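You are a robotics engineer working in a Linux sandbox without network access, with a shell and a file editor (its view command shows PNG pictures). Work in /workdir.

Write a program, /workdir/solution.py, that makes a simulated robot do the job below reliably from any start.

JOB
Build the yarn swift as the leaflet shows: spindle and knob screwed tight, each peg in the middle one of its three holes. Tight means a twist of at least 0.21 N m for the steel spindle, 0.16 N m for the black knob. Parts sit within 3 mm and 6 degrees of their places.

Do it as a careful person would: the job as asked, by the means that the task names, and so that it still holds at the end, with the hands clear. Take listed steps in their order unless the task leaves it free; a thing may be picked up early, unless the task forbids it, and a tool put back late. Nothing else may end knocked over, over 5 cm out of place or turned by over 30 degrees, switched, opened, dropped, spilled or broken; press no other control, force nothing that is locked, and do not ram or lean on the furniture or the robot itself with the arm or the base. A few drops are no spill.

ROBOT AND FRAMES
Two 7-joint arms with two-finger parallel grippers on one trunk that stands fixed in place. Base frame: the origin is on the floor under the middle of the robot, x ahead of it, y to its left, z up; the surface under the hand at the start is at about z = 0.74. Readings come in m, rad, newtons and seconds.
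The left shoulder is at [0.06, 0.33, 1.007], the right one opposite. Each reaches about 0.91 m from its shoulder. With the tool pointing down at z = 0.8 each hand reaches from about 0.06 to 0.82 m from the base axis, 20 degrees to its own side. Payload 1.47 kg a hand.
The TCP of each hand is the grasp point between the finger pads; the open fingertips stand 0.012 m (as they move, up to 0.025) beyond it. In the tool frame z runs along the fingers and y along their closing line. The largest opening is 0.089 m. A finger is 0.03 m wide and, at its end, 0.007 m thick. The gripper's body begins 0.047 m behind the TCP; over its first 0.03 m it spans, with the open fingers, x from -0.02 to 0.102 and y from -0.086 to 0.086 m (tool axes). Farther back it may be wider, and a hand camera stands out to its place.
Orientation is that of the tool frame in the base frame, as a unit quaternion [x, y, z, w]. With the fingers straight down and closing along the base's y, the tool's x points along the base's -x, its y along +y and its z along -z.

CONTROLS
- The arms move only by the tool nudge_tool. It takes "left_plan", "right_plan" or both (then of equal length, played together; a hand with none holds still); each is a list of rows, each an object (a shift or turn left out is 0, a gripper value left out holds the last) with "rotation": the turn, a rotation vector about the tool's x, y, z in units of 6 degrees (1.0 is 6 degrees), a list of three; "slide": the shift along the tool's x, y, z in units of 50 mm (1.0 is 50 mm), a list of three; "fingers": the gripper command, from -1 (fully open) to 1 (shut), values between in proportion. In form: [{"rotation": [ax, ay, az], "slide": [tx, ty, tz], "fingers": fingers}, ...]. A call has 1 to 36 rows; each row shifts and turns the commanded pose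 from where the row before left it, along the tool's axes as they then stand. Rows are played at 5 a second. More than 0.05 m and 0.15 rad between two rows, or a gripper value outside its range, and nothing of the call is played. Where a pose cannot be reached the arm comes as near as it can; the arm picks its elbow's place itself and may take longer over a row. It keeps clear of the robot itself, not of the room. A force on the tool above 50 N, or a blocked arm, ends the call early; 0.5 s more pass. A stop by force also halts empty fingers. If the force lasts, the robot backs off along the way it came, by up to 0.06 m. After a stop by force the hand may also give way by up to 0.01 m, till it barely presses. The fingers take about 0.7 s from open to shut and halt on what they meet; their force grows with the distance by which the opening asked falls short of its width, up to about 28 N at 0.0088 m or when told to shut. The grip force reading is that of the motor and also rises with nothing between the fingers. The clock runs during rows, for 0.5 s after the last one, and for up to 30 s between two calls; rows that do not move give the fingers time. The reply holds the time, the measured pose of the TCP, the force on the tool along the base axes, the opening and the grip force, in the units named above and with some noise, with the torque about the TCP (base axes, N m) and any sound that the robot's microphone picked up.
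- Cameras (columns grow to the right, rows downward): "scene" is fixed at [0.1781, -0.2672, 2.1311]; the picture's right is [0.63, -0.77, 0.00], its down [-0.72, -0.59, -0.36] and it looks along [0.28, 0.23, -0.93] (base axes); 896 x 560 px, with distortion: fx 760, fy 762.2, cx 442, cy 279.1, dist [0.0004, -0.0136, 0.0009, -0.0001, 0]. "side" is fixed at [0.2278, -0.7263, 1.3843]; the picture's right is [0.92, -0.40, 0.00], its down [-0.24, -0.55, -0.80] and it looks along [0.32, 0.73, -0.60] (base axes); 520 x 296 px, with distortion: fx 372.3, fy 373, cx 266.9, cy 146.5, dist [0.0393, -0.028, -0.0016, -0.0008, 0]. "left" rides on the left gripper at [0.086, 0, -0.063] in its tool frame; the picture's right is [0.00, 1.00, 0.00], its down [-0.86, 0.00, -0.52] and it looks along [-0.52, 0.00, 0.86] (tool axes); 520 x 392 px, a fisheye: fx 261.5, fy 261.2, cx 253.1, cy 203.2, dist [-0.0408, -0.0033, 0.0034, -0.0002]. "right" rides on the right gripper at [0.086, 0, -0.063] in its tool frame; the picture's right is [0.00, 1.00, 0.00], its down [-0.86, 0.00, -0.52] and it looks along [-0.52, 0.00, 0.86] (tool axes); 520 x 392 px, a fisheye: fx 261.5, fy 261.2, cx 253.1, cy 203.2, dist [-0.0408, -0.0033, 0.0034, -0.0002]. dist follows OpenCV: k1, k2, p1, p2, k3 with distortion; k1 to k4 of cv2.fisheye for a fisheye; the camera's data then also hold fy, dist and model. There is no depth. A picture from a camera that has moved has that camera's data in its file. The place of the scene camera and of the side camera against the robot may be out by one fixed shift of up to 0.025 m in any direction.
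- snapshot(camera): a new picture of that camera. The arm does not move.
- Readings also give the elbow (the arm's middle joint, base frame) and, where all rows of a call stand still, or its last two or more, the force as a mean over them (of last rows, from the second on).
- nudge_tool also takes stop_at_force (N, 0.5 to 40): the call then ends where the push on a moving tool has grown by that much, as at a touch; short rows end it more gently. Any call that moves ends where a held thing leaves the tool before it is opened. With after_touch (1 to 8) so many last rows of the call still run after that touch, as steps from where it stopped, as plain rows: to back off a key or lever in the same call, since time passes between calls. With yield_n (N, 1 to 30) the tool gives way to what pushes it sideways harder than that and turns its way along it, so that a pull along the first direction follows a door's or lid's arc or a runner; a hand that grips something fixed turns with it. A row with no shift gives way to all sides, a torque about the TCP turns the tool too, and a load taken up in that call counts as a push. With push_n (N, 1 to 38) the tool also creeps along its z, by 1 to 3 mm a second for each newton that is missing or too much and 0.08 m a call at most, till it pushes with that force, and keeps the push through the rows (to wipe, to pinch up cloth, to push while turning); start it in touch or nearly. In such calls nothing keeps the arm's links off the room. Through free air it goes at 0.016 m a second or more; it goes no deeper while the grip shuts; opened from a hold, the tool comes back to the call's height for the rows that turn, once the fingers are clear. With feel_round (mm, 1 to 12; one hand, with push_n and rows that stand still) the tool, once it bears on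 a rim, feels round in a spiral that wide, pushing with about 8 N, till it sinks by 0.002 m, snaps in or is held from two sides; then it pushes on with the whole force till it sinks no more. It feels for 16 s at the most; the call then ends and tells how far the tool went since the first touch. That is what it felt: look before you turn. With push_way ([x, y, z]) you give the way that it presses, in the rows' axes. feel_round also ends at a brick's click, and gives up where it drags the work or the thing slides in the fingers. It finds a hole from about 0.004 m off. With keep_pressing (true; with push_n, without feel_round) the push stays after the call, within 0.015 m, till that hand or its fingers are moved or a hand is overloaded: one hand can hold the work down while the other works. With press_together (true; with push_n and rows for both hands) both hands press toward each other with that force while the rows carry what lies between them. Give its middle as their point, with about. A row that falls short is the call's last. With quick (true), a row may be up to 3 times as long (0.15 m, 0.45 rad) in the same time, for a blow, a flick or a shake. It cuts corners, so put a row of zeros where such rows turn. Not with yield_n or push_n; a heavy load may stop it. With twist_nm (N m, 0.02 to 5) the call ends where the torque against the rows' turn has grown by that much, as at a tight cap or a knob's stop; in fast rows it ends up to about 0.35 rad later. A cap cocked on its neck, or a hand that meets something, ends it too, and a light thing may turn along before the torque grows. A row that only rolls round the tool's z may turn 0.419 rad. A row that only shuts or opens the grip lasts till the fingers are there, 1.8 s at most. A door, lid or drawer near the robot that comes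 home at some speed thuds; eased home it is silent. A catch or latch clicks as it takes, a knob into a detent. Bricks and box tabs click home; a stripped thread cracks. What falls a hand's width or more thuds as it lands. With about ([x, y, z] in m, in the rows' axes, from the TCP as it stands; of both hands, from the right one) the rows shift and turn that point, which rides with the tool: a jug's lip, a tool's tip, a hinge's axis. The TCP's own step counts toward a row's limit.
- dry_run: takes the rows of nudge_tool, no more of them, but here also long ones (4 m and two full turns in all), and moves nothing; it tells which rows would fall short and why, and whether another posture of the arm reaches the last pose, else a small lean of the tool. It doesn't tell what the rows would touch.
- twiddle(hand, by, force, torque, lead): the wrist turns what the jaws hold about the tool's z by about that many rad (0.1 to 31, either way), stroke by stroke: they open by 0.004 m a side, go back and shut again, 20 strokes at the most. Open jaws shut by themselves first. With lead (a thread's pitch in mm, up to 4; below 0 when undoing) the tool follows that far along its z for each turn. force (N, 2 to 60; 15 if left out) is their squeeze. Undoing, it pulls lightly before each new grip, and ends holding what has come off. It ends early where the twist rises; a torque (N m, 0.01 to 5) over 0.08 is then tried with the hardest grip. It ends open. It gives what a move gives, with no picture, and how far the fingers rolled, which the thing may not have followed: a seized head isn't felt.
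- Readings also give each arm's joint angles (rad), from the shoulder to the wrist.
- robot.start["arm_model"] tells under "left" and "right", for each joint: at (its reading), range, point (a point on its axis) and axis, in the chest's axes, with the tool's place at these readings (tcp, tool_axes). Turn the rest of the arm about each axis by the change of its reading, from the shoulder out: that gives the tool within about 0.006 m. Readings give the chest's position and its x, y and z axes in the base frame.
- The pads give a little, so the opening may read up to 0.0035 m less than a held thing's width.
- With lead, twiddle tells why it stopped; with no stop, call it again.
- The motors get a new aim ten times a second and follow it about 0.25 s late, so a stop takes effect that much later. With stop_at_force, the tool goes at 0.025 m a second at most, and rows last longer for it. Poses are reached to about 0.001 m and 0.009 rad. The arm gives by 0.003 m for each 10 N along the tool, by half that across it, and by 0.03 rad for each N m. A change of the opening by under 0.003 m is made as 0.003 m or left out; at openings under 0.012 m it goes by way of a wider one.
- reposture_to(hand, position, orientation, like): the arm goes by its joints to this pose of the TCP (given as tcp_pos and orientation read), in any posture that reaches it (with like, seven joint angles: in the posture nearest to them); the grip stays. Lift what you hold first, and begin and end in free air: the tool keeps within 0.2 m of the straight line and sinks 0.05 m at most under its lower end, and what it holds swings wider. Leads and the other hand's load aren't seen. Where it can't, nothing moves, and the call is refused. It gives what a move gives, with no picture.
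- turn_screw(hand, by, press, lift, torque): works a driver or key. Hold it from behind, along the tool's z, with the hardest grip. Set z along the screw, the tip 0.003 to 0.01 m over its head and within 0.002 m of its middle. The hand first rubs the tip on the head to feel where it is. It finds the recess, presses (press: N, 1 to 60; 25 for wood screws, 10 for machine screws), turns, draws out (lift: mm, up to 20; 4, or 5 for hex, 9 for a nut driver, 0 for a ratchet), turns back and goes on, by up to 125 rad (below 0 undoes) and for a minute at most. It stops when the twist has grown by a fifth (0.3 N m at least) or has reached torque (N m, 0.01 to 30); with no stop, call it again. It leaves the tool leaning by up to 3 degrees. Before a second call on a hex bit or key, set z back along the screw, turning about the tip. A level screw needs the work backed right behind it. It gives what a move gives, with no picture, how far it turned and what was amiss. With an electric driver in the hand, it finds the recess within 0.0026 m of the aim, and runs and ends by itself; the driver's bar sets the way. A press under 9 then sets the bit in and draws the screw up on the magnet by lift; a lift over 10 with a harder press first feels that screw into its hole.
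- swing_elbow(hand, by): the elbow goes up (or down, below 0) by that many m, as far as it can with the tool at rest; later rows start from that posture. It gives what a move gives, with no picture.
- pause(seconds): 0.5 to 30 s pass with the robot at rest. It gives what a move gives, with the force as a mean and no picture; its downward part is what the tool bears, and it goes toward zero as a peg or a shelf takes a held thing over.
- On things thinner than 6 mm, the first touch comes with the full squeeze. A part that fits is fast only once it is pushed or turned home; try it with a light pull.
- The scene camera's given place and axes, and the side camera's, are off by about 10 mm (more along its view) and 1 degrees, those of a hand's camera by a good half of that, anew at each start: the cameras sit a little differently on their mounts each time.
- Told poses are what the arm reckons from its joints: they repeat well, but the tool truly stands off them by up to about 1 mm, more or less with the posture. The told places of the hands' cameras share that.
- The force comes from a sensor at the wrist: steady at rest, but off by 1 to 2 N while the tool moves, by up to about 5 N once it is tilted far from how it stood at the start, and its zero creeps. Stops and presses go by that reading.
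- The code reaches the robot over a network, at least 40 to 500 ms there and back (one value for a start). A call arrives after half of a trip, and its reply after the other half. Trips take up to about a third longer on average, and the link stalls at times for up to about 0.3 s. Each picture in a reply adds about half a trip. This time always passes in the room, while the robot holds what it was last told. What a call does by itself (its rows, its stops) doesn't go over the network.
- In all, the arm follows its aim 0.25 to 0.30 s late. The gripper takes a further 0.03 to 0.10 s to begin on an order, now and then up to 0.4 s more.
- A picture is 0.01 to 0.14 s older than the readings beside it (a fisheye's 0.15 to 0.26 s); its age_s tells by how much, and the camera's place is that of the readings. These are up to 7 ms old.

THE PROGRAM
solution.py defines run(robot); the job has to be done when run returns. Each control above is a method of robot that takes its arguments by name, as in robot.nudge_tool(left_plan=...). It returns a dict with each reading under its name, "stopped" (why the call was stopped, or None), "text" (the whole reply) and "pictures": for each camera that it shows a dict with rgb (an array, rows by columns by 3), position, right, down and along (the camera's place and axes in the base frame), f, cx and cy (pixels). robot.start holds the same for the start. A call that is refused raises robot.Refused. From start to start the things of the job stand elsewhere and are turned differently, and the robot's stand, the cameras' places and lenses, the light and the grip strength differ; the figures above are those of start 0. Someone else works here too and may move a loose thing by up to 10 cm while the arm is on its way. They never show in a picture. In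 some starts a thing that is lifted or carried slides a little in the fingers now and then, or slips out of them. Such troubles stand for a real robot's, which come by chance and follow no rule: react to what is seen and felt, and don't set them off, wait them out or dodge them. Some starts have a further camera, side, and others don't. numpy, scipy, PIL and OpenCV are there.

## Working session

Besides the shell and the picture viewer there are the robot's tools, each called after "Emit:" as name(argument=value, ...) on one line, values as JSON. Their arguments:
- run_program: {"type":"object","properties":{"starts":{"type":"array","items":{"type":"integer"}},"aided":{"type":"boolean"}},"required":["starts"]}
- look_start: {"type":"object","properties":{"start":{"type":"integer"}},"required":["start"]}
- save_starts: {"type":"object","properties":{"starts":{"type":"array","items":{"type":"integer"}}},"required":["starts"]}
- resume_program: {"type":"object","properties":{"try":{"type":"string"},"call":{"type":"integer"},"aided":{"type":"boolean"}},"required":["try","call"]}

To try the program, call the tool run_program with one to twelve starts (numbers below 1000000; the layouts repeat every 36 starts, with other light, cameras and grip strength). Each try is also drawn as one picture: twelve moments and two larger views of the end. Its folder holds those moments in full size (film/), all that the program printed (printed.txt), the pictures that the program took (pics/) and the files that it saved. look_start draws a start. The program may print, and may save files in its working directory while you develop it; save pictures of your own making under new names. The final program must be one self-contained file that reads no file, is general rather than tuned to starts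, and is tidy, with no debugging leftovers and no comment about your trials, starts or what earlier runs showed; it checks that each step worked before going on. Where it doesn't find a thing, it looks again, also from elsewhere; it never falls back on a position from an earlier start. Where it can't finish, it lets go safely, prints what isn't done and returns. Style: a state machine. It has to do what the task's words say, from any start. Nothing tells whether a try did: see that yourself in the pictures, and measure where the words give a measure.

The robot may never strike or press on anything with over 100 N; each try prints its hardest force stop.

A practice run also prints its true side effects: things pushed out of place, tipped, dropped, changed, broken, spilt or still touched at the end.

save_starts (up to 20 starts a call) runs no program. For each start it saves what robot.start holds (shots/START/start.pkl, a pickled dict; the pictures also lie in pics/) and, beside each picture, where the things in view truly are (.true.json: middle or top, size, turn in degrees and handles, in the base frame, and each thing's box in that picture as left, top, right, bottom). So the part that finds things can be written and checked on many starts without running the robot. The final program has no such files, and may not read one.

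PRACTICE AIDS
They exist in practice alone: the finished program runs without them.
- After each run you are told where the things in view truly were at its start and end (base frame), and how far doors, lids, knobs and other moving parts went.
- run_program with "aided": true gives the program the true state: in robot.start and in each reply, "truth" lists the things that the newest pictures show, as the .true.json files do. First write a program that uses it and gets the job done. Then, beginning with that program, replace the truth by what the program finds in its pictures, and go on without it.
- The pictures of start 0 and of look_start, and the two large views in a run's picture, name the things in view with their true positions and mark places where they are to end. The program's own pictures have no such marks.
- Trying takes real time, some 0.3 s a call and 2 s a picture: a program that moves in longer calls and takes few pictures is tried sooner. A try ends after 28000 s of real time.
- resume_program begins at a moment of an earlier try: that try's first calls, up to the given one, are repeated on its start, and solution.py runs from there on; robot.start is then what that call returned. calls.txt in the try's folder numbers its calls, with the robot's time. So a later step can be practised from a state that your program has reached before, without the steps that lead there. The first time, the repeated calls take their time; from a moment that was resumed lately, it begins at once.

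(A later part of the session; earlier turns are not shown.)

```bash
cd /workdir && cat src/g_machine.py
```

```text
# ---------------------------------------------------------------------------------------------
# The state machine
# ---------------------------------------------------------------------------------------------

class State(Enum):
    SURVEY = auto()
    NEXT_STEP = auto()
    CLEAR_WAY = auto()
    TURN_ARMS = auto()
    FETCH = auto()
    HAND_OVER = auto()
    MOUNT = auto()
    PRESS = auto()
    CHECK = auto()
    TIGHTEN = auto()
    INSPECT = auto()
    RECOVER = auto()
    SEARCH = auto()
    SET_DOWN = auto()
    GIVE_UP = auto()
    DONE = auto()


PEG_STATION = 115 * DEG
PEG_SLACK = 3.5 * MM
MOST_MISHAPS, MOST_STATES = 9, 80


class Builder(Hands):
    """Each state is the method of its name, which gives the next state."""

    def __init__(self, robot):
        super().__init__(robot)
        self.step = STEPS[0]
        self.transfer = None
        self.turning = 0.0
        self.mishaps, self.states = Counter(), Counter()
        self.interrupted = State.SURVEY
        self.trouble_spot = None

    def run(self, state=State.SURVEY):
        while state is not State.DONE:
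            self.states[self.step] += 1
            if self.states[self.step] > MOST_STATES:
                state = State.GIVE_UP
            mark(self, state)  #DEV
            try:
                state = getattr(self, f"on_{state.name.lower()}")()
            except Mishap as mishap:
                print(f"{self.step.name}: {mishap}")
                note("MISHAP", mishap)  #DEV
                self.mishaps[self.step] += 1
                if state not in (State.RECOVER, State.SEARCH):
                    self.interrupted = state
                state = State.RECOVER if self.mishaps[self.step] <= MOST_MISHAPS else State.GIVE_UP

    def on_survey(self):
        rig, self.scene = self.rig, Scene()
        for hand in HANDS:
            rig.reposture(hand, self.parking(hand))
        views, bars = self.survey(), []
        for kind in BARS:
            bars += [part(kind, guess) for guess in candidates(kind, np.eye(4), views, bars, WHOLE_TABLE, TABLE, 1)]
        rig.mounts = calibrate(views, bars, rig.mounts)
        self.scene.loose = [body for body in bars if judge(body, views, bars)]
        if not self.find_all(views):
            return State.GIVE_UP
        self.scene.lay_out(views)
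        return State.NEXT_STEP

    def further_views(self):
        """Yields more and more views: of the likely places, of the whole table, then of its parts from close by."""
        scene = self.scene
        if self.trouble_spot is not None:
            yield list(self.look_at(self.trouble_spot, 2))
        if self.loads:
            self.on_set_down()
        if "block" in scene.fixtures and {"peg", "spindle"} & set(scene.missing([])):
            yield list(self.look_at(scene.fixtures["block"].middle + 0.04 * UP, 2))
        self.park_both()
        yield self.survey()
        for x, y in itertools.product((0.62, 0.4), (-0.25, 0.0, 0.25)):
            yield list(self.look_at(np.array([x, y, TABLE + 0.04]), 2))

    def find_all(self, views):
        """Takes stock, and looks from elsewhere as long as something is missing. True if the step can go on."""
        for more in itertools.chain([[]], self.further_views()):
            views += more
            missing = self.scene.take_stock(views, list(self.carried().values()))
            note("missing", missing)  #DEV
            if not missing:
                return True
        print("Not found: " + ", ".join(missing))
        at_hand = self.step.kind not in missing or any(body.kind == self.step.kind for body in self.scene.loose)
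        return at_hand and not {"swift", "block"} & set(missing)

    def peg_hand(self):
        return "left" if self.scene.fixtures["block"].place[1] > self.scene.swift.centre[1] else "right"

    def peg_turn(self, step):
        """How far the arms must turn, clockwise where it is far, to bring a peg's hole to its station."""
        swift = self.scene.swift
        angle = SIDE[self.peg_hand()] * PEG_STATION - bearing(swift.seat(step)[:3, 3] - swift.centre)
        return wrap(angle + 135 * DEG) - 135 * DEG

    def arms_offset(self):
        """How far the arms must turn to stand to the feet as in the leaflet."""
        yaws = self.scene.swift.yaws
        return wrap(yaws["beech foot"] + STEP["beech arm"].angle - yaws["beech arm"] + 60 * DEG, np.pi) - 60 * DEG

    def on_next_step(self):
        scene, swift = self.scene, self.scene.swift
        for step in swift.fitted:
            if step.torque and step not in swift.tight:
                self.step = step
                self.turning = wrap(self.arms_offset(), np.pi / 2) if step.kind == "knob" else 0.0
                return State.TURN_ARMS if abs(self.turning) > 6 * DEG else State.TIGHTEN
        for step, gap in swift.fitted.items():
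            if step.kind == "peg" and gap > PEG_SLACK and self.mishaps[step] < 4:
                self.step, self.turning = step, self.peg_turn(step)
                return State.TURN_ARMS if abs(self.turning) > 20 * DEG else State.PRESS
        pending = swift.pending()
        if not pending:
            self.turning = self.arms_offset()
            return State.TURN_ARMS if abs(self.turning) > 3 * DEG else State.INSPECT
        for step in pending if pending[0].kind == "peg" else pending[:1]:
            if body := scene.seated(step):
                scene.remove(body)
                swift.add(step)
                return State.NEXT_STEP
        self.step = pending[0]
        if self.step.kind == "peg":
            self.step = max(pending, key=self.peg_turn)
            self.turning = self.peg_turn(self.step)
            if abs(self.turning) > 20 * DEG:
                return State.TURN_ARMS
        return State.CLEAR_WAY if scene.in_the_way(swift, self.step) else State.FETCH

    def free_spots(self, planner, body, for_both):
        """Yields poses on free spots for each of the part's attitudes, the usual one first."""
        room = FEET_ROOM if body.kind in ("spacer", "spindle", "beech arm", "walnut foot") else ARMS_ROOM
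        for attitude in ATTITUDES[body.kind]:
            yield planner.free_spots(body, attitude, self.scene.area, self.scene.swift.centre, room + 0.012, for_both)

    def plan_aside(self, body, for_both=False):
        """A transfer that lays the part on a free spot, as near as can be to its usual attitude."""
        planner, grips = self.planner(targets=[body]), GRIPS[body.kind] + LEANING_GRIPS.get(body.kind, [])
        transfers = (planner.carry(body, grips, np.eye(4), spots) for spots in self.free_spots(planner, body, for_both))
        return next(filter(None, transfers), None)

    def lay_aside(self, body, transfer):
        self.pick(body, transfer.take)
        self.scene.loose.append(self.put_down(transfer.give, np.eye(4)))

    def on_clear_way(self):
        for body in sorted(self.scene.in_the_way(self.scene.swift, self.step), key=lambda body: body.shape.radius):
            if transfer := self.plan_aside(body):
                note("aside", body.kind, transfer.take.hand, transfer.cost, transfer.give.variant[:2, 3])  #DEV
                self.lay_aside(body, transfer)
                return State.NEXT_STEP
        raise Mishap("the parts in the way cannot be moved")

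    def mounting(self):
        """The pose at which the step's part is let go or begins to turn, and what the hand must be able to do there."""
        step = self.step
        options = {"rise": step.entry - step.home + 0.03}
        if step.torque:
            options["sequel"] = lambda tool: [tool @ turn(z=angle) for angle in np.arange(0.5, 4.1, 0.5)]
        return moved(self.scene.swift.seat(step), step.drive * UP * bool(step.torque)), options

    def plan_fetch(self, body):
        planner, (seat, options) = self.planner(targets=[body]), self.mounting()
        grips = [grip for grip in GRIPS[body.kind] if grip.mounts]
        hands = [self.peg_hand()] if body.kind == "peg" else HANDS
        return (planner.carry(body, grips, seat, symmetries(body.kind), hands, **options)
                or planner.hand_over(body, grips, seat, symmetries(body.kind), hands, **options))

    def on_fetch(self):
        """Takes up the step's part. Where no grip suits, it is laid out anew, or else a neighbour of it."""
        bodies = self.scene.parts_for(self.step)
        if not bodies:
            raise Mishap(f"the {self.step.kind} is missing")
        for body in bodies + self.scene.neighbours(bodies[0]):
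            if transfer := body in bodies and self.plan_fetch(body):
                note("plan", transfer.take.hand, transfer.give.hand, transfer.take.cost, transfer.take.grip.cost, transfer.give.cost, transfer.take.opening * 1000)  #DEV
                self.transfer = transfer
                self.pick(body, transfer.take)
                return State.HAND_OVER if transfer.receiver else State.MOUNT
            if transfer := self.plan_aside(body, for_both=True):
                note("regrasp", body.kind, transfer.take.hand, transfer.cost, transfer.take.grip.cost, transfer.give.variant[:2, 3])  #DEV
                self.lay_aside(body, transfer)
                return State.NEXT_STEP
        raise Mishap(f"there is no way to grip the {self.step.kind}")

    def on_hand_over(self):
        self.hand_over(self.transfer)
        return State.MOUNT

    def on_mount(self):
        step, swift, hand = self.step, self.scene.swift, self.transfer.give.hand
        seat, options = self.mounting()
        give = self.planner(hand).stance(hand, self.loads[hand].grip, seat, symmetries(step.kind), False, **options)
        if give is None:
            raise Mishap("the hand cannot take it to its place")
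        if step is STEPS[0]:
            self.put_down(give, seat)
            swift.add(step)
        elif step.kind == "peg":
            self.hold_arm(OTHER[hand])
            self.let_in(hand, step, give.variant)
            del self.loads[hand]
            swift.add(step, step.drive)
            return State.PRESS
        else:
            self.let_in(hand, step, give.variant)
            if step.torque:
                self.screw_in(hand, step)
            swift.add(step)
            self.release(hand, give.opening)
        return State.CHECK

    def on_press(self):
        step, swift, hand = self.step, self.scene.swift, self.peg_hand()
        if not self.anchors:
            self.park(hand)
            self.hold_arm(OTHER[hand])
            stance = self.planner(hand, [step.name]).hold([hand], GRIPS["peg"][:1], swift.bodies()[step.name].pose, symmetries("peg"))
            if stance is None:
                raise Mishap("there is no way to reach the peg")
            self.reach_swift(stance, step.name)
        swift.add(step, self.press(hand, swift.seat(step)))
        self.release(hand, 0.04, 0.09 * UP)
        self.release(OTHER[hand])
        if swift.fitted[step] > PEG_SLACK:
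            raise Mishap("it does not go home")
        return State.CHECK

    def hold_arm(self, hand):
        """Grips the far end of the arm that takes the peg, so that it cannot tip."""
        swift, step = self.scene.swift, self.step
        arm = swift.bodies()[step.on].pose
        stance = self.planner(hand, ROTOR).hold([hand], ARM_HOLDS, arm, [turn(z=step.angle + np.pi)])
        if stance is None:
            raise Mishap("there is no way to hold the arm")
        self.hold_swift(stance, step.on)

    def on_check(self):
        view = self.rig.look(self.peg_hand() if self.step.kind == "peg" else self.transfer.give.hand)
        self.sight_swift([view])
        self.confirm(self.step, [view])
        return State.NEXT_STEP

    def confirm(self, step, views):
        """Makes sure that a fitted part is at its place."""
        swift = self.scene.swift
        body = swift.bodies()[step.name]
        match = fit(body, views, self.scene.bodies(but=[step.name]), (0.7, 0.7, 3, 0, 0, 0), reaches=(5, 4, 3, 3))
        truth_note(self.rig, body)  #DEV
        note("check", step.name, (match.body.place - body.place) * 1000, match.share, match.count, match.shown)  #DEV
        if match.refuted or (match and step.kind in BARS and (match.body.place - body.place)[2] > 5 * MM):
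            del swift.fitted[step]
            raise Mishap(f"the {step.name} is not at its place")

    def plan_tightening(self):
        """A stance that holds a foot, the foot's name, and a stance of the other hand that turns the screw."""
        step, swift, arms, holds, best = self.step, self.scene.swift, self.rig.arms, [], (np.inf,)
        bodies, grips = swift.bodies(), COLLAR_HOLDS if step.kind == "spindle" else GRIPS["knob"][:1]
        for name in FEET:
            planner = self.planner(targets=[name])
            holds += [(holder, name) for hand, grip, end in itertools.product(HANDS, FOOT_HOLDS, symmetries(name))
                      if (holder := planner.stance(hand, grip, bodies[name].pose, [end]))]
        for holder, name in sorted(holds, key=lambda hold: hold[0].cost):
            if holder.cost + 2.0 > best[0]:
                break
            holding = Body("gripper", gripper(holder.opening), holder.tool(bodies[name].pose))
            beside = cKDTree(arms[holder.hand].span(holding.pose))
            hand = OTHER[holder.hand]
            worker = self.planner(targets=[step.name], extra=[holding]).hold(
                [hand], grips, bodies[step.name].pose, symmetries(step.kind),
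                sequel=lambda tool: arc(tool, swift.centre, -TIGHTENING_STROKE, 0.27),
                penalty=lambda tool: 30 * max(0.28 - beside.query(arms[hand].span(tool))[0].min(), 0))
            if worker and holder.cost + worker.cost < best[0]:
                best = holder.cost + worker.cost, holder, name, worker
        if len(best) == 1:
            raise Mishap("there is no way to hold the feet")
        note("tighten plan", best[0], len(holds))  #DEV
        return best[1:]

    def on_tighten(self):
        holder, foot, worker = self.plan_tightening()
        self.park(worker.hand)
        self.hold_swift(holder, foot)
        twist = self.tighten(worker, self.step)
        self.scene.swift.locate([self.rig.look(worker.hand)], self.scene.around_swift())
        self.park(worker.hand)
        self.release(holder.hand)
        if twist < self.step.torque:
            raise Mishap("it does not get tight")
        print(f"{self.step.name}: tightened with {twist:.2f} N m")
        self.scene.swift.add(self.step)
        self.scene.swift.tight.add(self.step)
        return State.NEXT_STEP

    def on_turn_arms(self):
        swift, planner = self.scene.swift, self.planner(targets=ROTOR)
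        bodies = swift.bodies()
        for angle in self.turning * np.array([1, 0.5, 0.25]):
            stances = {name: planner.hold(HANDS, ARM_HOLDS, bodies[name].pose, symmetries(name),
                                          sequel=lambda tool: arc(tool, swift.centre, angle, 0.15)) for name in ARMS}
            if name := min(filter(stances.get, stances), key=lambda name: stances[name].cost, default=None):
                break
        else:
            raise Mishap("there is no way to turn the arms")
        stance = stances[name]
        note("turn", name, stance.hand, stance.cost, np.degrees(angle))  #DEV
        self.park(OTHER[stance.hand])
        yaw = swift.yaws[name]
        self.hold_swift(stance, name)
        angle += yaw - swift.yaws[name]
        self.turn_about(stance.hand, swift.centre, angle, 0.08)
        note("turned", self.rig.force(stance.hand))  #DEV
        swift.spin(ARMS, angle)
        self.release(stance.hand)
        self.sight_swift([self.rig.look(stance.hand)])
        return State.NEXT_STEP

    def on_inspect(self):
        views = list(self.look_at(self.scene.swift.centre + 0.1 * UP, 2))
        self.sight_swift(views)
        for step in STEPS[-5:]:
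            self.confirm(step, views)
        self.park_both()
        self.report()
        return State.DONE

    def park_both(self, but=()):
        for hand in sorted(set(HANDS) - set(but), key=lambda hand: -self.rig.pose(hand)[2, 3]):
            self.park(hand)

    def free_hands(self):
        """Lifts a load out of the work, then lets go of whatever else is held."""
        for hand in sorted(set(HANDS) - self.parked, key=lambda hand: hand not in self.loads):
            self.back_off(hand)

    def on_recover(self):
        busy = list(self.loads) or set(HANDS) - self.parked or HANDS
        x, y, _ = np.mean([self.rig.pose(hand)[:3, 3] for hand in busy], 0)
        self.trouble_spot = np.array([x, y, TABLE + 0.04])
        self.free_hands()
        self.park_both(but=self.loads)
        return State.SURVEY if self.interrupted is State.SURVEY else State.SEARCH

    def on_search(self):
        swift, views = self.scene.swift, list(self.look_at(self.trouble_spot, 2))
        if not self.find_all(views):
            return State.GIVE_UP
        if self.step in swift.fitted and self.interrupted in (State.MOUNT, State.PRESS, State.CHECK):
            self.confirm(self.step, nearest(views, swift.bodies()[self.step.name].middle, 3))
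        if not self.loads:
            if not swift.fitted:
                self.scene.swift = self.scene.choose_site()
            return State.NEXT_STEP
        if self.interrupted not in (State.HAND_OVER, State.MOUNT) or self.mishaps[self.step] % 3 == 0:
            return State.SET_DOWN
        return self.interrupted

    def on_set_down(self):
        """Lays the load on a free spot: as it usually lies if the hand can, else as it is held."""
        (hand, load), = self.loads.items()
        body, planner = self.carried()[hand], self.planner(hand)
        grip = Grip(inverse(load.body.pose), load.grip.width, 0.0, False)
        as_held = planner.free_spots(body, pose(body.pose[:3, :3]), self.scene.area, self.scene.swift.centre, ARMS_ROOM, True)
        for spots in itertools.chain(self.free_spots(planner, body, True), [as_held]):
            if stance := planner.stance(hand, grip, np.eye(4), spots, False):
                self.scene.loose.append(self.put_down(stance, np.eye(4)))
                return State.NEXT_STEP
        raise Mishap(f"there is no room to lay the {body.kind} down")

    def on_give_up(self):
        for action in (self.free_hands, lambda: self.loads and self.on_set_down(), self.park_both):
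            try:
                action()
            except Mishap as mishap:
                print(f"while letting go: {mishap}")
        self.report()
        return State.DONE

    def report(self):
        swift = self.scene.swift or Swift(None, 0.0)
        undone = [f"{step.name} not fitted" for step in swift.pending()]
        undone += [f"{step.name} not tight" for step in swift.fitted if step.torque and step not in swift.tight]
        undone += [f"{step.name} not home" for step, gap in swift.fitted.items() if gap > PEG_SLACK]
        undone += ["the finished swift not found again"] * swift.lost
        print("Not done: " + "; ".join(undone) if undone else "The swift is built.")


def run(robot):
    Builder(robot).run()
```

```bash
cd /workdir && cat src/f_skills.py
```

```text
# ---------------------------------------------------------------------------------------------
# Skills
# ---------------------------------------------------------------------------------------------

# Camera places, headings and tilts for the left hand; the right hand's are their mirror images.
SURVEY = (((0.68, 0.30, 1.11), 180, -22), ((0.55, 0.14, 1.07), -90, -15),
          ((0.55, 0.06, 1.07), 90, -15), ((0.50, 0.22, 1.05), 25, -10))
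PARK = np.array([0.38, 0.44, 1.03])
TOUCH = 3.0
PEG_PUSH = 9.0
SAG = 0.2 * MM
PECKS = np.array([(-0.3, 0), (-1.2, 0), (0.8, 0), (-0.3, 1), (-0.3, -1), (-2.1, 0), (1.7, 0),
                  (-1.2, 1), (-1.2, -1), (0.8, 1), (0.8, -1)]) * 1.2 * MM
PALM = 47 * MM
STROKE_END = 150 * DEG
TIGHTENING_STROKE = 0.8
SNUG, AMPLE_TWIST, HARDEST_TWIST = 0.13, 0.235, 0.36
GIVE = 0.3 * MM
PRESSES = ((12, 0.6 * MM), (22, 0.6 * MM), (32, 2.5 * MM), (38, 0.0))
ROTOR = ("beech arm", "walnut arm", "peg 1", "peg 2", "peg 3", "peg 4")


@dataclass
class Load:
    """A part in a hand. The body's pose is in the tool frame; hanging: the upward force read as it hangs free."""
    body: Body
    grip: Grip
    hanging: float = 0.0


class Hands:
    """Moves, looks, grips and releases, and keeps the scene up to date."""

    def __init__(self, robot):
        self.rig, self.scene = Rig(robot), Scene()
        self.loads, self.anchors, self.parked = {}, {}, set()
        self.openings = dict.fromkeys(HANDS, WIDEST)

    def carried(self):
        return {hand: load.body.at(self.rig.pose(hand) @ load.body.pose) for hand, load in self.loads.items()}

    def planner(self, hand=None, targets=(), extra=()):
        """A planner for one hand, which minds the other, or for either. targets: loose parts or step names."""
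        bodies = self.scene.bodies(but=targets) + list(extra)
        if hand and OTHER[hand] not in self.parked:
            bodies += [self.rig.gripper(OTHER[hand])] + [body for owner, body in self.carried().items() if owner != hand]
        built = self.scene.swift.bodies() if self.scene.swift else {}
        return Planner(self.rig.arms, np.vstack([self.scene.clutter] + [body.skin() for body in bodies]),
                       [built.get(target, target) for target in targets if target in built or isinstance(target, Body)])

    def outline_points(self, hand, opening=0.0):
        points = gripper(max(self.rig.opening(hand), opening)).skin
        return np.vstack([points, self.loads[hand].body.skin()]) if hand in self.loads else points

    def travel(self, hand, goal, opening=None, rest=0):
        """Goes over everything to the goal, and sets the fingers on the way."""
        rig, start = self.rig, self.rig.pose(hand)
        low = hand in self.loads and not self.scene.missing(list(self.carried().values()))
        floor = TABLE + (0.04 if low else 0.12) * (norm((goal - start)[:2, 3]) > 0.06)
        rows = rig.rows(hand, self.planner(hand).route(hand, start, goal, self.outline_points(hand, opening or 0.0), floor))
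        if opening is not None:
            rows.insert(len(rows) // 2, {**STILL, **fingers_row(opening)})
            self.openings[hand] = opening
        self.parked.discard(hand)
        rig.play(hand, rows + [STILL] * rest)
        if not rig.is_at(hand, goal, 6 * MM, 3 * DEG):
            note("travel fell short", hand, (goal - rig.pose(hand))[:3, 3] * 1000, rig.readings[f"{hand}_joint angles"])  #DEV
            rig.move(hand, moved(rig.pose(hand), max(PARK[2] - rig.pose(hand)[2, 3], 0) * UP))
            rig.reposture(hand, moved(goal, max(PARK[2] - goal[2, 3], 0) * UP))
            rig.move(hand, goal, rest=3)
            if not rig.is_at(hand, goal, 6 * MM, 3 * DEG):
                raise Mishap(f"the {hand} hand did not get to its goal")

    def parking(self, hand):
        return self.rig.arms[hand].upright(PARK * [1, SIDE[hand], 1])

    def park(self, hand):
        if hand not in self.parked:
            self.travel(hand, self.parking(hand))
            if self.rig.has_drifted(hand):
                self.rig.reposture(hand, self.parking(hand))
            self.parked.add(hand)

    def survey(self):
        """Views of the whole table from both hands, which start and end empty and parked."""
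        rig, views = self.rig, []
        for hand in HANDS:
            rig.set_fingers(hand, WIDEST)
            self.parked.discard(hand)
            for place, heading, tilt in SURVEY:
                tool = pointing_down(SIDE[hand] * heading * DEG, tilt * DEG)
                rig.reposture(hand, moved(tool, np.array(place) * [1, SIDE[hand], 1] - apply(tool, rig.mounts[hand][:3, 3])))
                rig.call("pause", seconds=0.5)
                views.append(rig.look(hand))
            rig.reposture(hand, self.parking(hand))
            self.parked.add(hand)
        return views

    def look_at(self, place, count):
        """Yields views of a place from different sides. A hand with a load looks past it, so as not to carry it far."""
        headings, hands = [], list(self.loads) or HANDS
        for _ in range(count):
            opening = None if self.loads else WIDEST
            hand, tool = self.planner().viewpoint(place, hands, self.outline_points(hands[0], opening or 0.0), headings)
            self.park(OTHER[hand])
            self.travel(hand, tool, opening, rest=3)
            headings.append(attitude_of(tool)[0])
            yield self.rig.look(hand, self.carried().values())

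    def sight_part(self, body, view):
        """Refits a loose part, or the block that it stands in, and gives the part's pose."""
        scene = self.scene
        seen = scene.fixtures["block"] if body in scene.socketed else body
        match = fit(seen, [view], scene.bodies(), LYING, reaches=(5, 4, 3, 3) if seen.kind == "spindle" else (8, 5, 3, 3))
        truth_note(self.rig, match.body)  #DEV
        note("sight", seen.kind, (match.body.place - seen.place) * 1000, match.share, match.count)  #DEV
        if not match:
            scene.remove(seen)
            raise Mishap(f"the {seen.kind} is not where it was")
        scene.move(seen, match.body.pose)
        return body.pose

    def sight_swift(self, views):
        swift = self.scene.swift
        before = swift.centre  #DEV
        swift.lost = not swift.locate(views, self.scene.around_swift() + list(self.carried().values()))
        note("swift", (swift.centre - before) * 1000, np.degrees(list(swift.yaws.values())))  #DEV
        if swift.lost:
            raise Mishap("the swift is not where it was")

    def fit_slid(self, hand, views):
        """The best fit of the part in the hand, from wherever it may have slid or tipped between the pads."""
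        tool, load = views[0].grippers[HANDS.index(hand)].pose, self.loads[hand].body
        down = unit(tool[2, 1] * tool[:3, 1] - UP)
        axes = np.c_[np.cross(tool[:3, 1], down), tool[:3, 1], down]
        spread = (0.3, 0.2, 4, 0.2, 3, 0.2) if len(views) == 1 else (4, 0.5, 4, 0.5, 4, 0.5)
        guesses = [load.at(moved(tool @ turn(y=tip * DEG), drop * MM * down) @ load.pose)
                   for drop in (0, 4, 8, 13, 18) for tip in ((0, -6, 6, -14, 14) if load.shape.radius > 0.03 else (0,))]
        return max((fit(guess, views, self.scene.bodies(), spread, axes, (6, 4, 3, 3)) for guess in guesses),
                   key=lambda slid: slid.share * slid.count ** 0.25 - 0.5 * norm(rotation_between(tool @ load.pose, slid.body.pose)))

    def sight_load(self, hand, views, may_have_slid=True):
        """Refits the part in the hand to a view from that hand, or to one from each. Gives the match."""
        tool, load = views[0].grippers[HANDS.index(hand)].pose, self.loads[hand].body
        spread = (0.8, 0.2, 0.1, 0.2, 0.4, 0.2) if len(views) == 1 else (1, 0.4, 1, 0.4, 1.5, 0.4)
        match = fit(load.at(tool @ load.pose), views, self.scene.bodies(), spread, tool[:3, :3], (5, 4, 3, 3))
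        if may_have_slid and match.share < 0.9:
            slid = self.fit_slid(hand, views)
            note("slid?", match.share, match.count, match.shown, slid.share, slid.count, slid.shown)  #DEV
            if slid and slid.share > match.share + 1.2 / np.sqrt(slid.shown):
                match = slid
        held = load.at(tool @ load.pose)  #DEV
        truth_note(self.rig, match.body)  #DEV
        note("load", len(views), (match.body.middle - held.middle) @ tool[:3, :3] * 1000, np.degrees(rotation_between(held.pose, match.body.pose)), match.share, match.count)  #DEV
        if match:
            load.pose = inverse(tool) @ match.body.pose
        return match

    def shut(self, hand, width):
        self.rig.set_fingers(hand, 0.0)
        note("grip", self.rig.opening(hand) * 1000, self.rig.readings[f"{hand}_grip_force"], self.rig.force(hand))  #DEV
        self.check_grip(hand, width)

    def check_grip(self, hand, width):
        if not -4.5 * MM < self.rig.opening(hand) - width < 2.5 * MM:
            raise Mishap("the fingers did not close on the part")

    def reach(self, stance, part_pose, sight):
        """Looks from above and goes down around a part. sight(view) gives the part's pose; so does this."""
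        rig, hand, tool = self.rig, stance.hand, stance.tool(part_pose)
        hover = max(HOVER, self.planner(hand).bare.rise(apply(tool, gripper(stance.opening).skin)) + 0.016)
        self.travel(hand, moved(tool, hover * UP), stance.opening, rest=3)
        part_pose = sight(rig.look(hand))
        tool = stance.tool(part_pose)
        above = moved(tool, hover * UP)
        if rig.play(hand, rig.rows(hand, [above] + straight(above, tool, 5 * MM)) + [STILL] * 2, stop_at_force=4):
            raise Mishap("the hand touched something on its way down")
        if not rig.is_at(hand, tool, 0.8 * MM, 1 * DEG):
            rig.move(hand, tool, rest=2)
        if not rig.is_at(hand, tool, 3 * MM, 3 * DEG):
            raise Mishap(f"the {hand} hand did not get down to the part")
        return part_pose

    def release(self, hand, opening=None, way=0.06 * UP):
        """Opens, unless told otherwise as wide as the hand came, and draws back."""
        rig = self.rig
        self.loads.pop(hand, None)
        self.anchors.pop(hand, None)
        path = straight(rig.pose(hand), moved(rig.pose(hand), way), 0.015)
        rig.play(hand, [fingers_row(opening or self.openings[hand])] + rig.rows(hand, path) + [STILL] * 3)

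    def back_off(self, hand):
        """Rises clear of the work. Only a part that comes along freely stays in the hand."""
        rig = self.rig
        if hand in self.loads and rig.opening(hand) > self.loads[hand].grip.width - 4.5 * MM:
            rise = self.planner(hand).bare.rise(apply(rig.pose(hand), self.outline_points(hand)), 2)
            if not rig.move(hand, moved(rig.pose(hand), max(rise + 0.01, 0.0) * UP), 4 * MM, stop_at_force=6):
                return
        self.release(hand)

    def take_up(self, stance, body, part_pose):
        """Notes a part as held; the fingers have centred it."""
        x, _, z = (inverse(self.rig.pose(stance.hand)) @ stance.tool(part_pose))[:3, 3]
        self.loads[stance.hand] = Load(body.at(shift(x, 0, z) @ inverse(stance.grip.tool)), stance.grip)

    def pick(self, body, stance):
        hand = stance.hand
        self.park(OTHER[hand])
        part_pose = self.reach(stance, body.pose, lambda view: self.sight_part(body, view))
        self.scene.remove(body)
        self.shut(hand, stance.grip.width)
        self.take_up(stance, body, part_pose)
        self.rig.move(hand, moved(self.rig.pose(hand), 0.03 * UP), 0.008)

    def hand_over(self, transfer):
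        rig, giver, receiver = self.rig, transfer.take.hand, transfer.receiver
        self.travel(giver, transfer.meeting @ inverse(self.loads[giver].body.pose))
        self.travel(receiver.hand, receiver.tool(transfer.meeting) @ shift(z=-STANDOFF), receiver.opening, rest=3)
        self.sight_load(giver, [rig.look(hand) for hand in HANDS])
        held = self.carried()[giver]
        tool = receiver.tool(held.pose)
        standoff = tool @ shift(z=-STANDOFF)
        path = straight(rig.pose(receiver.hand), standoff, 5 * MM) + straight(standoff, tool, 5 * MM)
        try:
            if rig.play(receiver.hand, rig.rows(receiver.hand, path) + [STILL] * 2, stop_at_force=4):
                raise Mishap("the hand touched the part that it was to take over")
            rig.move_exactly(receiver.hand, tool)
            self.shut(receiver.hand, receiver.grip.width)
        except Mishap:
            self.release(receiver.hand, way=(standoff - rig.pose(receiver.hand))[:3, 3])
            raise
        self.take_up(receiver, held, held.pose)
        self.release(giver, self.loads[giver].grip.width + 0.016, -STANDOFF * rig.pose(giver)[:3, 2])
        self.sight_load(receiver.hand, [rig.look(hand) for hand in HANDS])
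        self.park(giver)

    def steady(self):
        """Takes a hand that holds the swift back to its pose; it gives way at each touch of the other."""
        for hand, anchor in self.anchors.items():
            if not self.rig.is_at(hand, anchor, 0.7 * MM, 1 * DEG):
                self.rig.move(hand, anchor, 2 * MM, rest=1)

    def lower(self, hand, goal, rim=0.0, force=TOUCH):
        """Sinks until the load bears, slowly past a rim so high over the goal. Gives how high it stops."""
        self.steady()
        heights = [(self.rig.pose(hand) - goal)[2, 3]]
        while heights[-1] > -(4 + 0.65 * force) * MM:
            near = min(abs(heights[-1] - rim), abs(heights[-1])) < 8 * MM
            heights.append(heights[-1] - (1.5 if near else 5) * MM)
        self.rig.play(hand, self.rig.rows(hand, [moved(goal, height * UP) for height in heights]), stop_at_force=force)
        return (self.rig.pose(hand) - goal)[2, 3]

    def put_down(self, stance, part_pose):
        """Sets the load on the table; gives it as it lies there."""
        hand, goal = stance.hand, part_pose @ stance.variant
        load = self.loads[hand]
        self.travel(hand, moved(goal @ inverse(load.body.pose), 0.045 * UP), rest=3)
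        self.sight_load(hand, [self.rig.look(hand)])
        tool = goal @ inverse(load.body.pose)
        self.rig.move(hand, moved(tool, 0.04 * UP))
        gap = self.lower(hand, tool)
        note("put", gap * 1000)  #DEV
        if not -5.5 * MM < gap < 9 * MM:
            self.scene.avoid(load.body.at(goal))
            raise Mishap(f"the {load.body.kind} does not come to rest on the table there")
        self.release(hand, stance.opening)
        return load.body.at(part_pose @ stance.variant)

    def aim(self, step, view):
        """The step's seat, by the part that takes it as this view shows it."""
        self.sight_swift([view])
        swift, others = self.scene.swift, self.scene.bodies(but=[step.on]) + list(self.carried().values())
        base = swift.bodies()[step.on]
        match = fit(base, [view], others, (0.8, 0.8, 0, 0, 0, 0.5 if step.on in BARS else 0), reaches=(3, 3, 3))
        truth_note(self.rig, match.body)  #DEV
        note("aim", step.on, (match.body.place - base.place) * 1000, match.share, match.count)  #DEV
        return (match.body.pose @ inverse(base.pose) if match else np.eye(4)) @ swift.seat(step)

    def line_up(self, hand, step, variant):
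        """Looks at the load and at what takes it. Gives the view and the load's pose at home."""
        rig, load = self.rig, self.loads[hand]
        aside = shift(y=0.04 if step.kind in ARMS else 0.0)
        lookout = self.scene.swift.seat(step) @ variant @ aside @ inverse(load.body.pose)
        self.travel(hand, moved(lookout, (step.entry - step.home + 0.025) * UP), rest=3)
        load.hanging, view = rig.force(hand)[2], rig.look(hand)
        if self.sight_load(hand, [view]).refuted:
            raise Mishap(f"the {step.kind} is askew in the fingers")
        return view, self.aim(step, view) @ variant

    def peck(self, hand, goal, rim, force, aside, afresh):
        """Sinks the load toward its goal from just over a rim. Gives how high it stops."""
        rig, tool = self.rig, goal @ inverse(self.loads[hand].body.pose)
        tool = moved(tool, tool[:3, :2] @ aside * [1, 1, 0])
        if afresh:
            rig.move(hand, moved(tool, (rim + 18 * MM) * UP))
            rig.move_exactly(hand, moved(tool, (rim + 7 * MM) * UP))
        else:
            rig.move(hand, moved(rig.pose(hand), 4 * MM * UP))
        gap = self.lower(hand, tool, rim, force)
        note("gap", gap * 1000, rig.force(hand))  #DEV
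        if gap < -5 * MM:
            raise Mishap("it meets nothing at its place")
        return gap

    def gauge(self, hand, view, early):
        """Corrects the load by a touch on a rim that came so much too early. Gives the correction."""
        if not 1.5 * MM < abs(early) < 9 * MM:
            return 0.0
        load = self.loads[hand].body
        load.pose = moved(load.pose, -early * view.tool[2, :3])
        note("gauge", early * 1000)  #DEV
        self.sight_load(hand, [view], may_have_slid=False)
        return early

    def let_in(self, hand, step, variant):
        """Lowers the load into or over what takes it; where it meets a rim, it tries again a little aside.

        A peg first feels the arm beside its hole, since it goes in only a little way.
        """
        view, seat = self.line_up(hand, step, variant)
        is_peg, free_way = step.kind == "peg", step.entry - step.home - step.drive
        goal, rim = (seat, step.drive) if is_peg else (moved(seat, step.drive * UP), free_way)
        force = PEG_PUSH if is_peg else TOUCH
        slack = 9 * MM if step.kind in ("spacer", "ring", "beech arm") else 3.5 * MM
        beside = moved(goal, 11 * MM * self.scene.swift.seat(step)[:3, 0])
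        gap = self.peck(hand, beside if is_peg else goal, rim, force, PECKS[0], True)
        if gap < slack and not is_peg:
            return
        correction = self.gauge(hand, view, gap + SAG * force - rim)
        gap -= correction
        afresh = is_peg or bool(correction)
        slack = gap - 1.7 * MM if is_peg else slack
        for k, aside in enumerate(PECKS[0 if afresh else 1:]):
            gap = self.peck(hand, goal, gap, force, aside, afresh and k == 0)
            if gap < slack:
                return
        raise Mishap("it does not go home")

    def press(self, hand, seat):
        """Takes a peg that stands in its hole by the neck and pushes it home with the palm. Gives the gap that is left.

        The other hand bears down on the arm's far end in step, so that the arm stays level.
        """
        rig, arm, holder = self.rig, self.rig.arms[hand], OTHER[hand]
        home = arm.upright(seat[:3, 3] + (2 * SHAPES["peg"].middle[2] - PALM) * UP, arm.twist(rig.pose(hand)))

        def feel(expected):
            over = moved(home, (expected + 8 * MM) * UP)
            rig.play(hand, [fingers_row(0.026)] + rig.rows(hand, straight(rig.pose(hand), over, 5 * MM)))
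            return self.lower(hand, home, expected)

        gap = feel(0.012)
        note("touch", gap * 1000)  #DEV
        for force, good in PRESSES:
            rig.set_fingers(hand, 0.0)
            rig.shift_both({hand: home[:3, 3] - force * GIVE * UP, holder: self.anchors[holder][:3, 3] - 0.6 * force * GIVE * UP},
                           1.5 * MM, stop_at_force=40)
            note("press", force, (rig.pose(hand) - home)[:3, 3] * 1000, (rig.pose(holder) - self.anchors[holder])[2, 3] * 1000, rig.force(hand), rig.force(holder))  #DEV
            pressed = (rig.pose(hand) - home)[2, 3] + 1.3 * MM
            gap = min(feel(pressed), pressed)
            note("touch", gap * 1000)  #DEV
            if gap < good:
                break
        return gap

    def has_caught(self, hand, load):
        """Tries a screw with a light pull."""
        rig, start = self.rig, self.rig.pose(hand)
        caught = (rig.move(hand, moved(start, 8 * MM * UP), 0.7 * MM, rest=2, stop_at_force=1.8)
                  or rig.force(hand)[2] < load.hanging - 1.0)
        note("pull", caught, (rig.pose(hand) - start)[2, 3] * 1000, rig.force(hand)[2] - load.hanging)  #DEV
        if caught:
            rig.move(hand, moved(start, 1 * MM * UP), 1.5 * MM)
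        return caught

    def screw_in(self, hand, step):
        """Runs the load down its thread, stroke by stroke, until it bears."""
        rig, arm, swift = self.rig, self.rig.arms[hand], self.scene.swift
        held, load = self.carried()[hand], self.loads.pop(hand)
        start = held.pose @ load.grip.tool
        needed, turned = step.drive / PITCH * 2 * np.pi + 1.0, arm.twist(start) + STROKE_END
        swift.add(step, step.drive)
        seated = self.turn_about(hand, held.place, -turned, ROW_TURN, push_n=3, twist_nm=SNUG)
        for stroke in itertools.count():
            note("stroke", turned, (rig.pose(hand) - start)[:3, 3] * 1000, rig.force(hand), rig.readings[f"{hand}_moment"][2], seated)  #DEV
            if stroke == 1 and not self.has_caught(hand, load):
                del swift.fitted[step]
                self.loads[hand] = Load(held.at(inverse(load.grip.tool)), load.grip)
                raise Mishap("its thread has not caught")
            if stroke >= 1 and (seated or turned > needed - 0.5):
                return
            swift.add(step, (1 - turned / needed) * step.drive)
            regrip = arm.upright(start[:3, 3] - turned / needed * step.drive * UP, arm.twist(rig.pose(hand)))
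            rig.play(hand, [fingers_row(load.grip.width + 0.012)] + rig.rows(hand, straight(rig.pose(hand), regrip, 5 * MM))
                     + rig.roll_rows(arm.twist(regrip) - STROKE_END) + [STILL, fingers_row(0.0)])
            self.check_grip(hand, load.grip.width)
            angle = min(arm.twist(rig.pose(hand)) + STROKE_END, needed - turned)
            seated = rig.play(hand, rig.roll_rows(angle), push_n=3, twist_nm=SNUG)
            turned += angle

    def reach_swift(self, stance, name):
        """Goes down around a fitted part."""
        def sight(view):
            self.sight_swift([view])
            return self.scene.swift.bodies()[name].pose

        self.reach(stance, self.scene.swift.bodies()[name].pose, sight)

    def hold_swift(self, stance, name):
        self.reach_swift(stance, name)
        self.shut(stance.hand, stance.grip.width)
        self.anchors[stance.hand] = self.rig.pose(stance.hand)

    def tighten(self, stance, step):
        """Turns a screw on, stroke by stroke, until two strokes end with a twist to spare. Gives the lesser of the best two."""
        rig, hand, twists = self.rig, stance.hand, [0.0, 0.0]
        self.reach_swift(stance, step.name)
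        centre, start = self.scene.swift.centre, rig.pose(hand)
        zero = rig.torque(hand, centre)
        for _ in range(8 + int(self.scene.swift.fitted[step] / PITCH * 2 * np.pi / TIGHTENING_STROKE)):
            self.shut(hand, stance.grip.width)
            if self.turn_about(hand, centre, -TIGHTENING_STROKE, 0.04, twist_nm=HARDEST_TWIST):
                twists.append(0.8 * HARDEST_TWIST)
            else:
                twists.append(rig.torque(hand, centre) - zero)
            note("torque", twists[-1], zero, np.degrees(norm(rotation_between(start, rig.pose(hand)))), yaw_note(rig, hand))  #DEV
            if sorted(twists)[-2] > AMPLE_TWIST:
                break
            rig.play(hand, [fingers_row(stance.opening)] + rig.rows(hand, straight(rig.pose(hand), start, 5 * MM)) + [STILL])
        self.release(hand)
        return sorted(twists)[-2]

    def turn_about(self, hand, centre, angle, step, **options):
        """Turns the tool about the upright line through centre, at the height of the TCP."""
        tool, count = self.rig.pose(hand), int(abs(angle) / step) + 1
        about = apply(inverse(tool), np.r_[centre[:2], tool[2, 3]])
        rows = [{"rotation": (UP @ tool[:3, :3] * angle / count / (6 * DEG)).tolist()}] * count
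        return self.rig.play(hand, rows, about=about.tolist(), **options)
```

```bash
cd /workdir && cat src/c_arms.py; ls runs | tr '\n' ' '
```

```text
# ---------------------------------------------------------------------------------------------
# The arms
# ---------------------------------------------------------------------------------------------

ROW_SHIFT, ROW_TURN, ROW_ROLL = 0.05, 0.14, 0.41
STILL = {"slide": [0.0, 0.0, 0.0]}


class Mishap(Exception):
    """A step did not go as planned."""


def attitude_of(tool):
    """The tool's heading, and the rotation vector that swings it away from pointing straight down."""
    swing = unit(np.cross(-UP, tool[:3, 2])) * np.arccos(np.clip(-tool[2, 2], -1, 1))
    return bearing(-(turn(*-swing) @ tool)[:3, 0]), swing


class Arm:
    """One arm's kinematics. Its twist is the last joint's share of the tool's heading."""

    def __init__(self, start, hand):
        model = start["arm_model"][hand]
        chest = pose(np.array(start["chest axes"]).T, start["chest position"])
        self.side = SIDE[hand]
        self.zero, self.limits = np.array(model["at"]), np.array(model["range"])
        self.pivots = apply(chest, model["point"])
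        self.axes = unit(np.array(model["axis"]) @ chest[:3, :3].T)
        self.home = chest @ pose(np.array(model["tool_axes"]).T, model["tcp"])

    def azimuth(self, place):
        return bearing(place - self.pivots[0])

    def twist(self, tool):
        return wrap(attitude_of(tool)[0] - self.azimuth(tool[:3, 3]) - np.pi)

    def upright(self, place, twist=0.0):
        """The pose at this place that points straight down."""
        return moved(pointing_down(self.azimuth(place) + np.pi + twist), place)

    def strain(self, tool):
        """A cost for how awkward the pose is."""
        tilt = np.pi - lean(tool)
        if tilt > 95 * DEG or self.side * tool[1, 3] < -0.22 or (twist := abs(self.twist(tool))) > 155 * DEG:
            return np.inf
        wrist = norm((apply(tool, [0, 0, -0.25]) - self.pivots[0])[:2])
        return (twist / (100 * DEG)) ** 4 + (tilt / (45 * DEG)) ** 2 + 2 * wrist + 40 * max(wrist - 0.66, 0)

    def span(self, tool):
        """Points on the way from the shoulder to the wrist, seen from above."""
        return np.linspace(self.pivots[0], apply(tool, [0, 0, -0.25]), 24)[:, :2]

    def forward(self, angles):
        """The tool's pose, and each joint's pivot and axis."""
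        chain, pivots, axes = np.eye(4), [], []
        for pivot, axis, angle in zip(self.pivots, self.axes, angles - self.zero):
            pivots.append(apply(chain, pivot))
            axes.append(chain[:3, :3] @ axis)
            step = turn(*axis * angle)
            step[:3, 3] = pivot - step[:3, :3] @ pivot
            chain = chain @ step
        return chain @ self.home, np.array(pivots), np.array(axes)

    def solve(self, goal):
        """Joint angles with the elbow up that reach the pose with room to spare, or None."""
        angles = np.array([-self.side * self.azimuth(goal[:3, 3]), 0.3, 0, 1.6, 0, 1.2, self.side * self.twist(goal)])
        low, high = self.limits[:, 0] + [0.1, 0.1, 0.1, 0.4, 0.1, 0.1, 0.2], self.limits[:, 1] - 0.2
        for _ in range(30):
            tool, pivots, axes = self.forward(angles)
            error = np.r_[(goal - tool)[:3, 3], 0.3 * cv2.Rodrigues(goal[:3, :3] @ tool[:3, :3].T)[0].ravel()]
            if norm(error) < 1 * MM:
                return angles
            slopes = np.vstack([np.cross(axes, tool[:3, 3] - pivots).T, 0.3 * axes.T])
            step = slopes.T @ np.linalg.solve(slopes @ slopes.T + 4e-4 * np.eye(6), error)
            angles = np.clip(angles + step * min(1, 0.4 / np.abs(step).max()), low, high)
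        return None

    def reaches(self, *poses):
        return all(np.isfinite(self.strain(tool)) and self.solve(tool) is not None for tool in poses)


def straight(start, goal, step):
    """Poses on the straight way to the goal, a row apart."""
    way, rotation = (goal - start)[:3, 3], rotation_between(start, goal)
    count = int(max(norm(way) / step, norm(rotation) / ROW_TURN)) + 1
    return [moved(start @ turn(*rotation * k / count), way * k / count) for k in range(1, count + 1)]


def arc(start, centre, angle, step=ROW_TURN):
    """Poses that turn about the upright line through centre, a row apart."""
    count = int(abs(angle) / step) + 1
    return [turned_about(start, centre, angle * k / count) for k in range(1, count + 1)]


def fingers_row(opening):
    return {"fingers": float(np.clip(1 - 2 * opening / WIDEST, -1, 1))}


class Rig:
    """The robot's controls in terms of poses, and its latest readings."""

    def __init__(self, robot):
        self.robot, self.readings = robot, robot.start
        self.arms = {hand: Arm(robot.start, hand) for hand in HANDS}
        self.mounts = {hand: told_mount(robot.start["pictures"][hand], self.pose(hand)) for hand in HANDS}

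    def pose(self, hand):
        return pose(Rotation.from_quat(self.readings[f"{hand}_orientation"]).as_matrix(), self.readings[f"{hand}_tcp_pos"])

    def opening(self, hand):
        return self.readings[f"{hand}_gripper_width"]

    def force(self, hand):
        return np.array(self.readings[f"{hand}_contact_force"])

    def torque(self, hand, centre):
        """The torque on the tool about the upright line through centre."""
        return self.readings[f"{hand}_moment"][2] + np.cross(self.pose(hand)[:3, 3] - centre, self.force(hand))[2]

    def has_drifted(self, hand):
        """Whether the arm's posture is far from the usual one for its pose."""
        usual = self.arms[hand].solve(self.pose(hand))
        return usual is not None and np.abs(usual - self.readings[f"{hand}_joint angles"]).max() > 0.8

    def gripper(self, hand):
        return Body("gripper", gripper(self.opening(hand)), self.pose(hand))

    def call(self, control, **arguments):
        """Runs a control. True if it stopped at the force or torque that was asked for."""
        try:
            self.readings = getattr(self.robot, control)(**arguments)
        except self.robot.Refused as refusal:
            raise Mishap(f"{control} was refused: {refusal}") from refusal
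        stopped = self.readings["stopped"]
        if stopped and "asked" not in stopped:
            raise Mishap(stopped)
        return bool(stopped)

    def play(self, hand, rows, **options):
        return any(self.call("nudge_tool", **{f"{hand}_plan": rows[first:first + 36]}, **options)
                   for first in range(0, len(rows), 36))

    def rows(self, hand, path):
        """The rows that take the tool through the poses, one for each unless it is too far."""
        start = self.pose(hand)
        path = [step for a, b in itertools.pairwise([start] + path) for step in straight(a, b, 0.048)]
        return [{"slide": ((inverse(a) @ b)[:3, 3] / ROW_SHIFT).tolist(),
                 "rotation": (rotation_between(a, b) / (6 * DEG)).tolist()}
                for a, b in itertools.pairwise([start] + path)]

    def move(self, hand, goal, step=0.03, rest=0, **options):
        """Goes straight to the goal and rests there for so many rows."""
        return self.play(hand, self.rows(hand, straight(self.pose(hand), goal, step)) + [STILL] * rest, **options)

    def shift_both(self, places, step, **options):
        """Shifts both hands together, each to its place."""
        ways = {hand: places[hand] - self.pose(hand)[:3, 3] for hand in HANDS}
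        shares = np.linspace(0, 1, int(max(map(norm, ways.values())) / step) + 2)[1:]
        return self.call("nudge_tool", **options, **{
            f"{hand}_plan": self.rows(hand, [moved(self.pose(hand), share * way) for share in shares]) + [STILL] * 2
            for hand, way in ways.items()})

    def is_at(self, hand, goal, distance, angle):
        now = self.pose(hand)
        return norm((goal - now)[:3, 3]) < distance and norm(rotation_between(now, goal)) < angle

    def move_exactly(self, hand, goal):
        for _ in range(3):
            self.move(hand, goal, 0.02, rest=2)
            if self.is_at(hand, goal, 0.45 * MM, 0.4 * DEG):
                break

    def reposture(self, hand, goal):
        angles = self.arms[hand].solve(goal)
        if angles is None:
            raise Mishap(f"the {hand} arm cannot reach its goal")
        self.call("reposture_to", hand=hand, position=goal[:3, 3].tolist(), like=angles.tolist(),
                  orientation=Rotation.from_matrix(goal[:3, :3]).as_quat().tolist())

    def set_fingers(self, hand, opening):
        self.play(hand, [fingers_row(opening)])

    def roll_rows(self, angle):
        count = int(abs(angle) / ROW_ROLL) + 1
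        return [{"rotation": [0.0, 0.0, float(angle / count / (6 * DEG))]}] * count

    def look(self, hand, covers=()):
        """A view from a hand that has come to rest. covers: what else is in the picture and to be left out."""
        picture = self.robot.snapshot(camera=hand)["pictures"][hand]
        return View(picture, hand, self.mounts[hand], [*map(self.gripper, HANDS), *covers])
003_start3 004_start3 005_start3 006_start3 007_start3 008_start3 009_start3 010_start3 011_start3 012_start3 013_start3 014_start0 014_start11 014_start12 014_start2 014_start20 014_start22 014_start25 014_start31 014_start33 014_start34 014_start7 014_start8 015_start0 016_start0 017_start0 018_start0 019_start0 020_start0 021_start0 022_start0 023_start0 024_start0 025_start1 025_start2 025_start3 025_start4 025_start5 025_start7 026_start3 027_start3 028_start1 028_start11 028_start14 028_start2 028_start20 028_start34 028_start5 028_start8 
```

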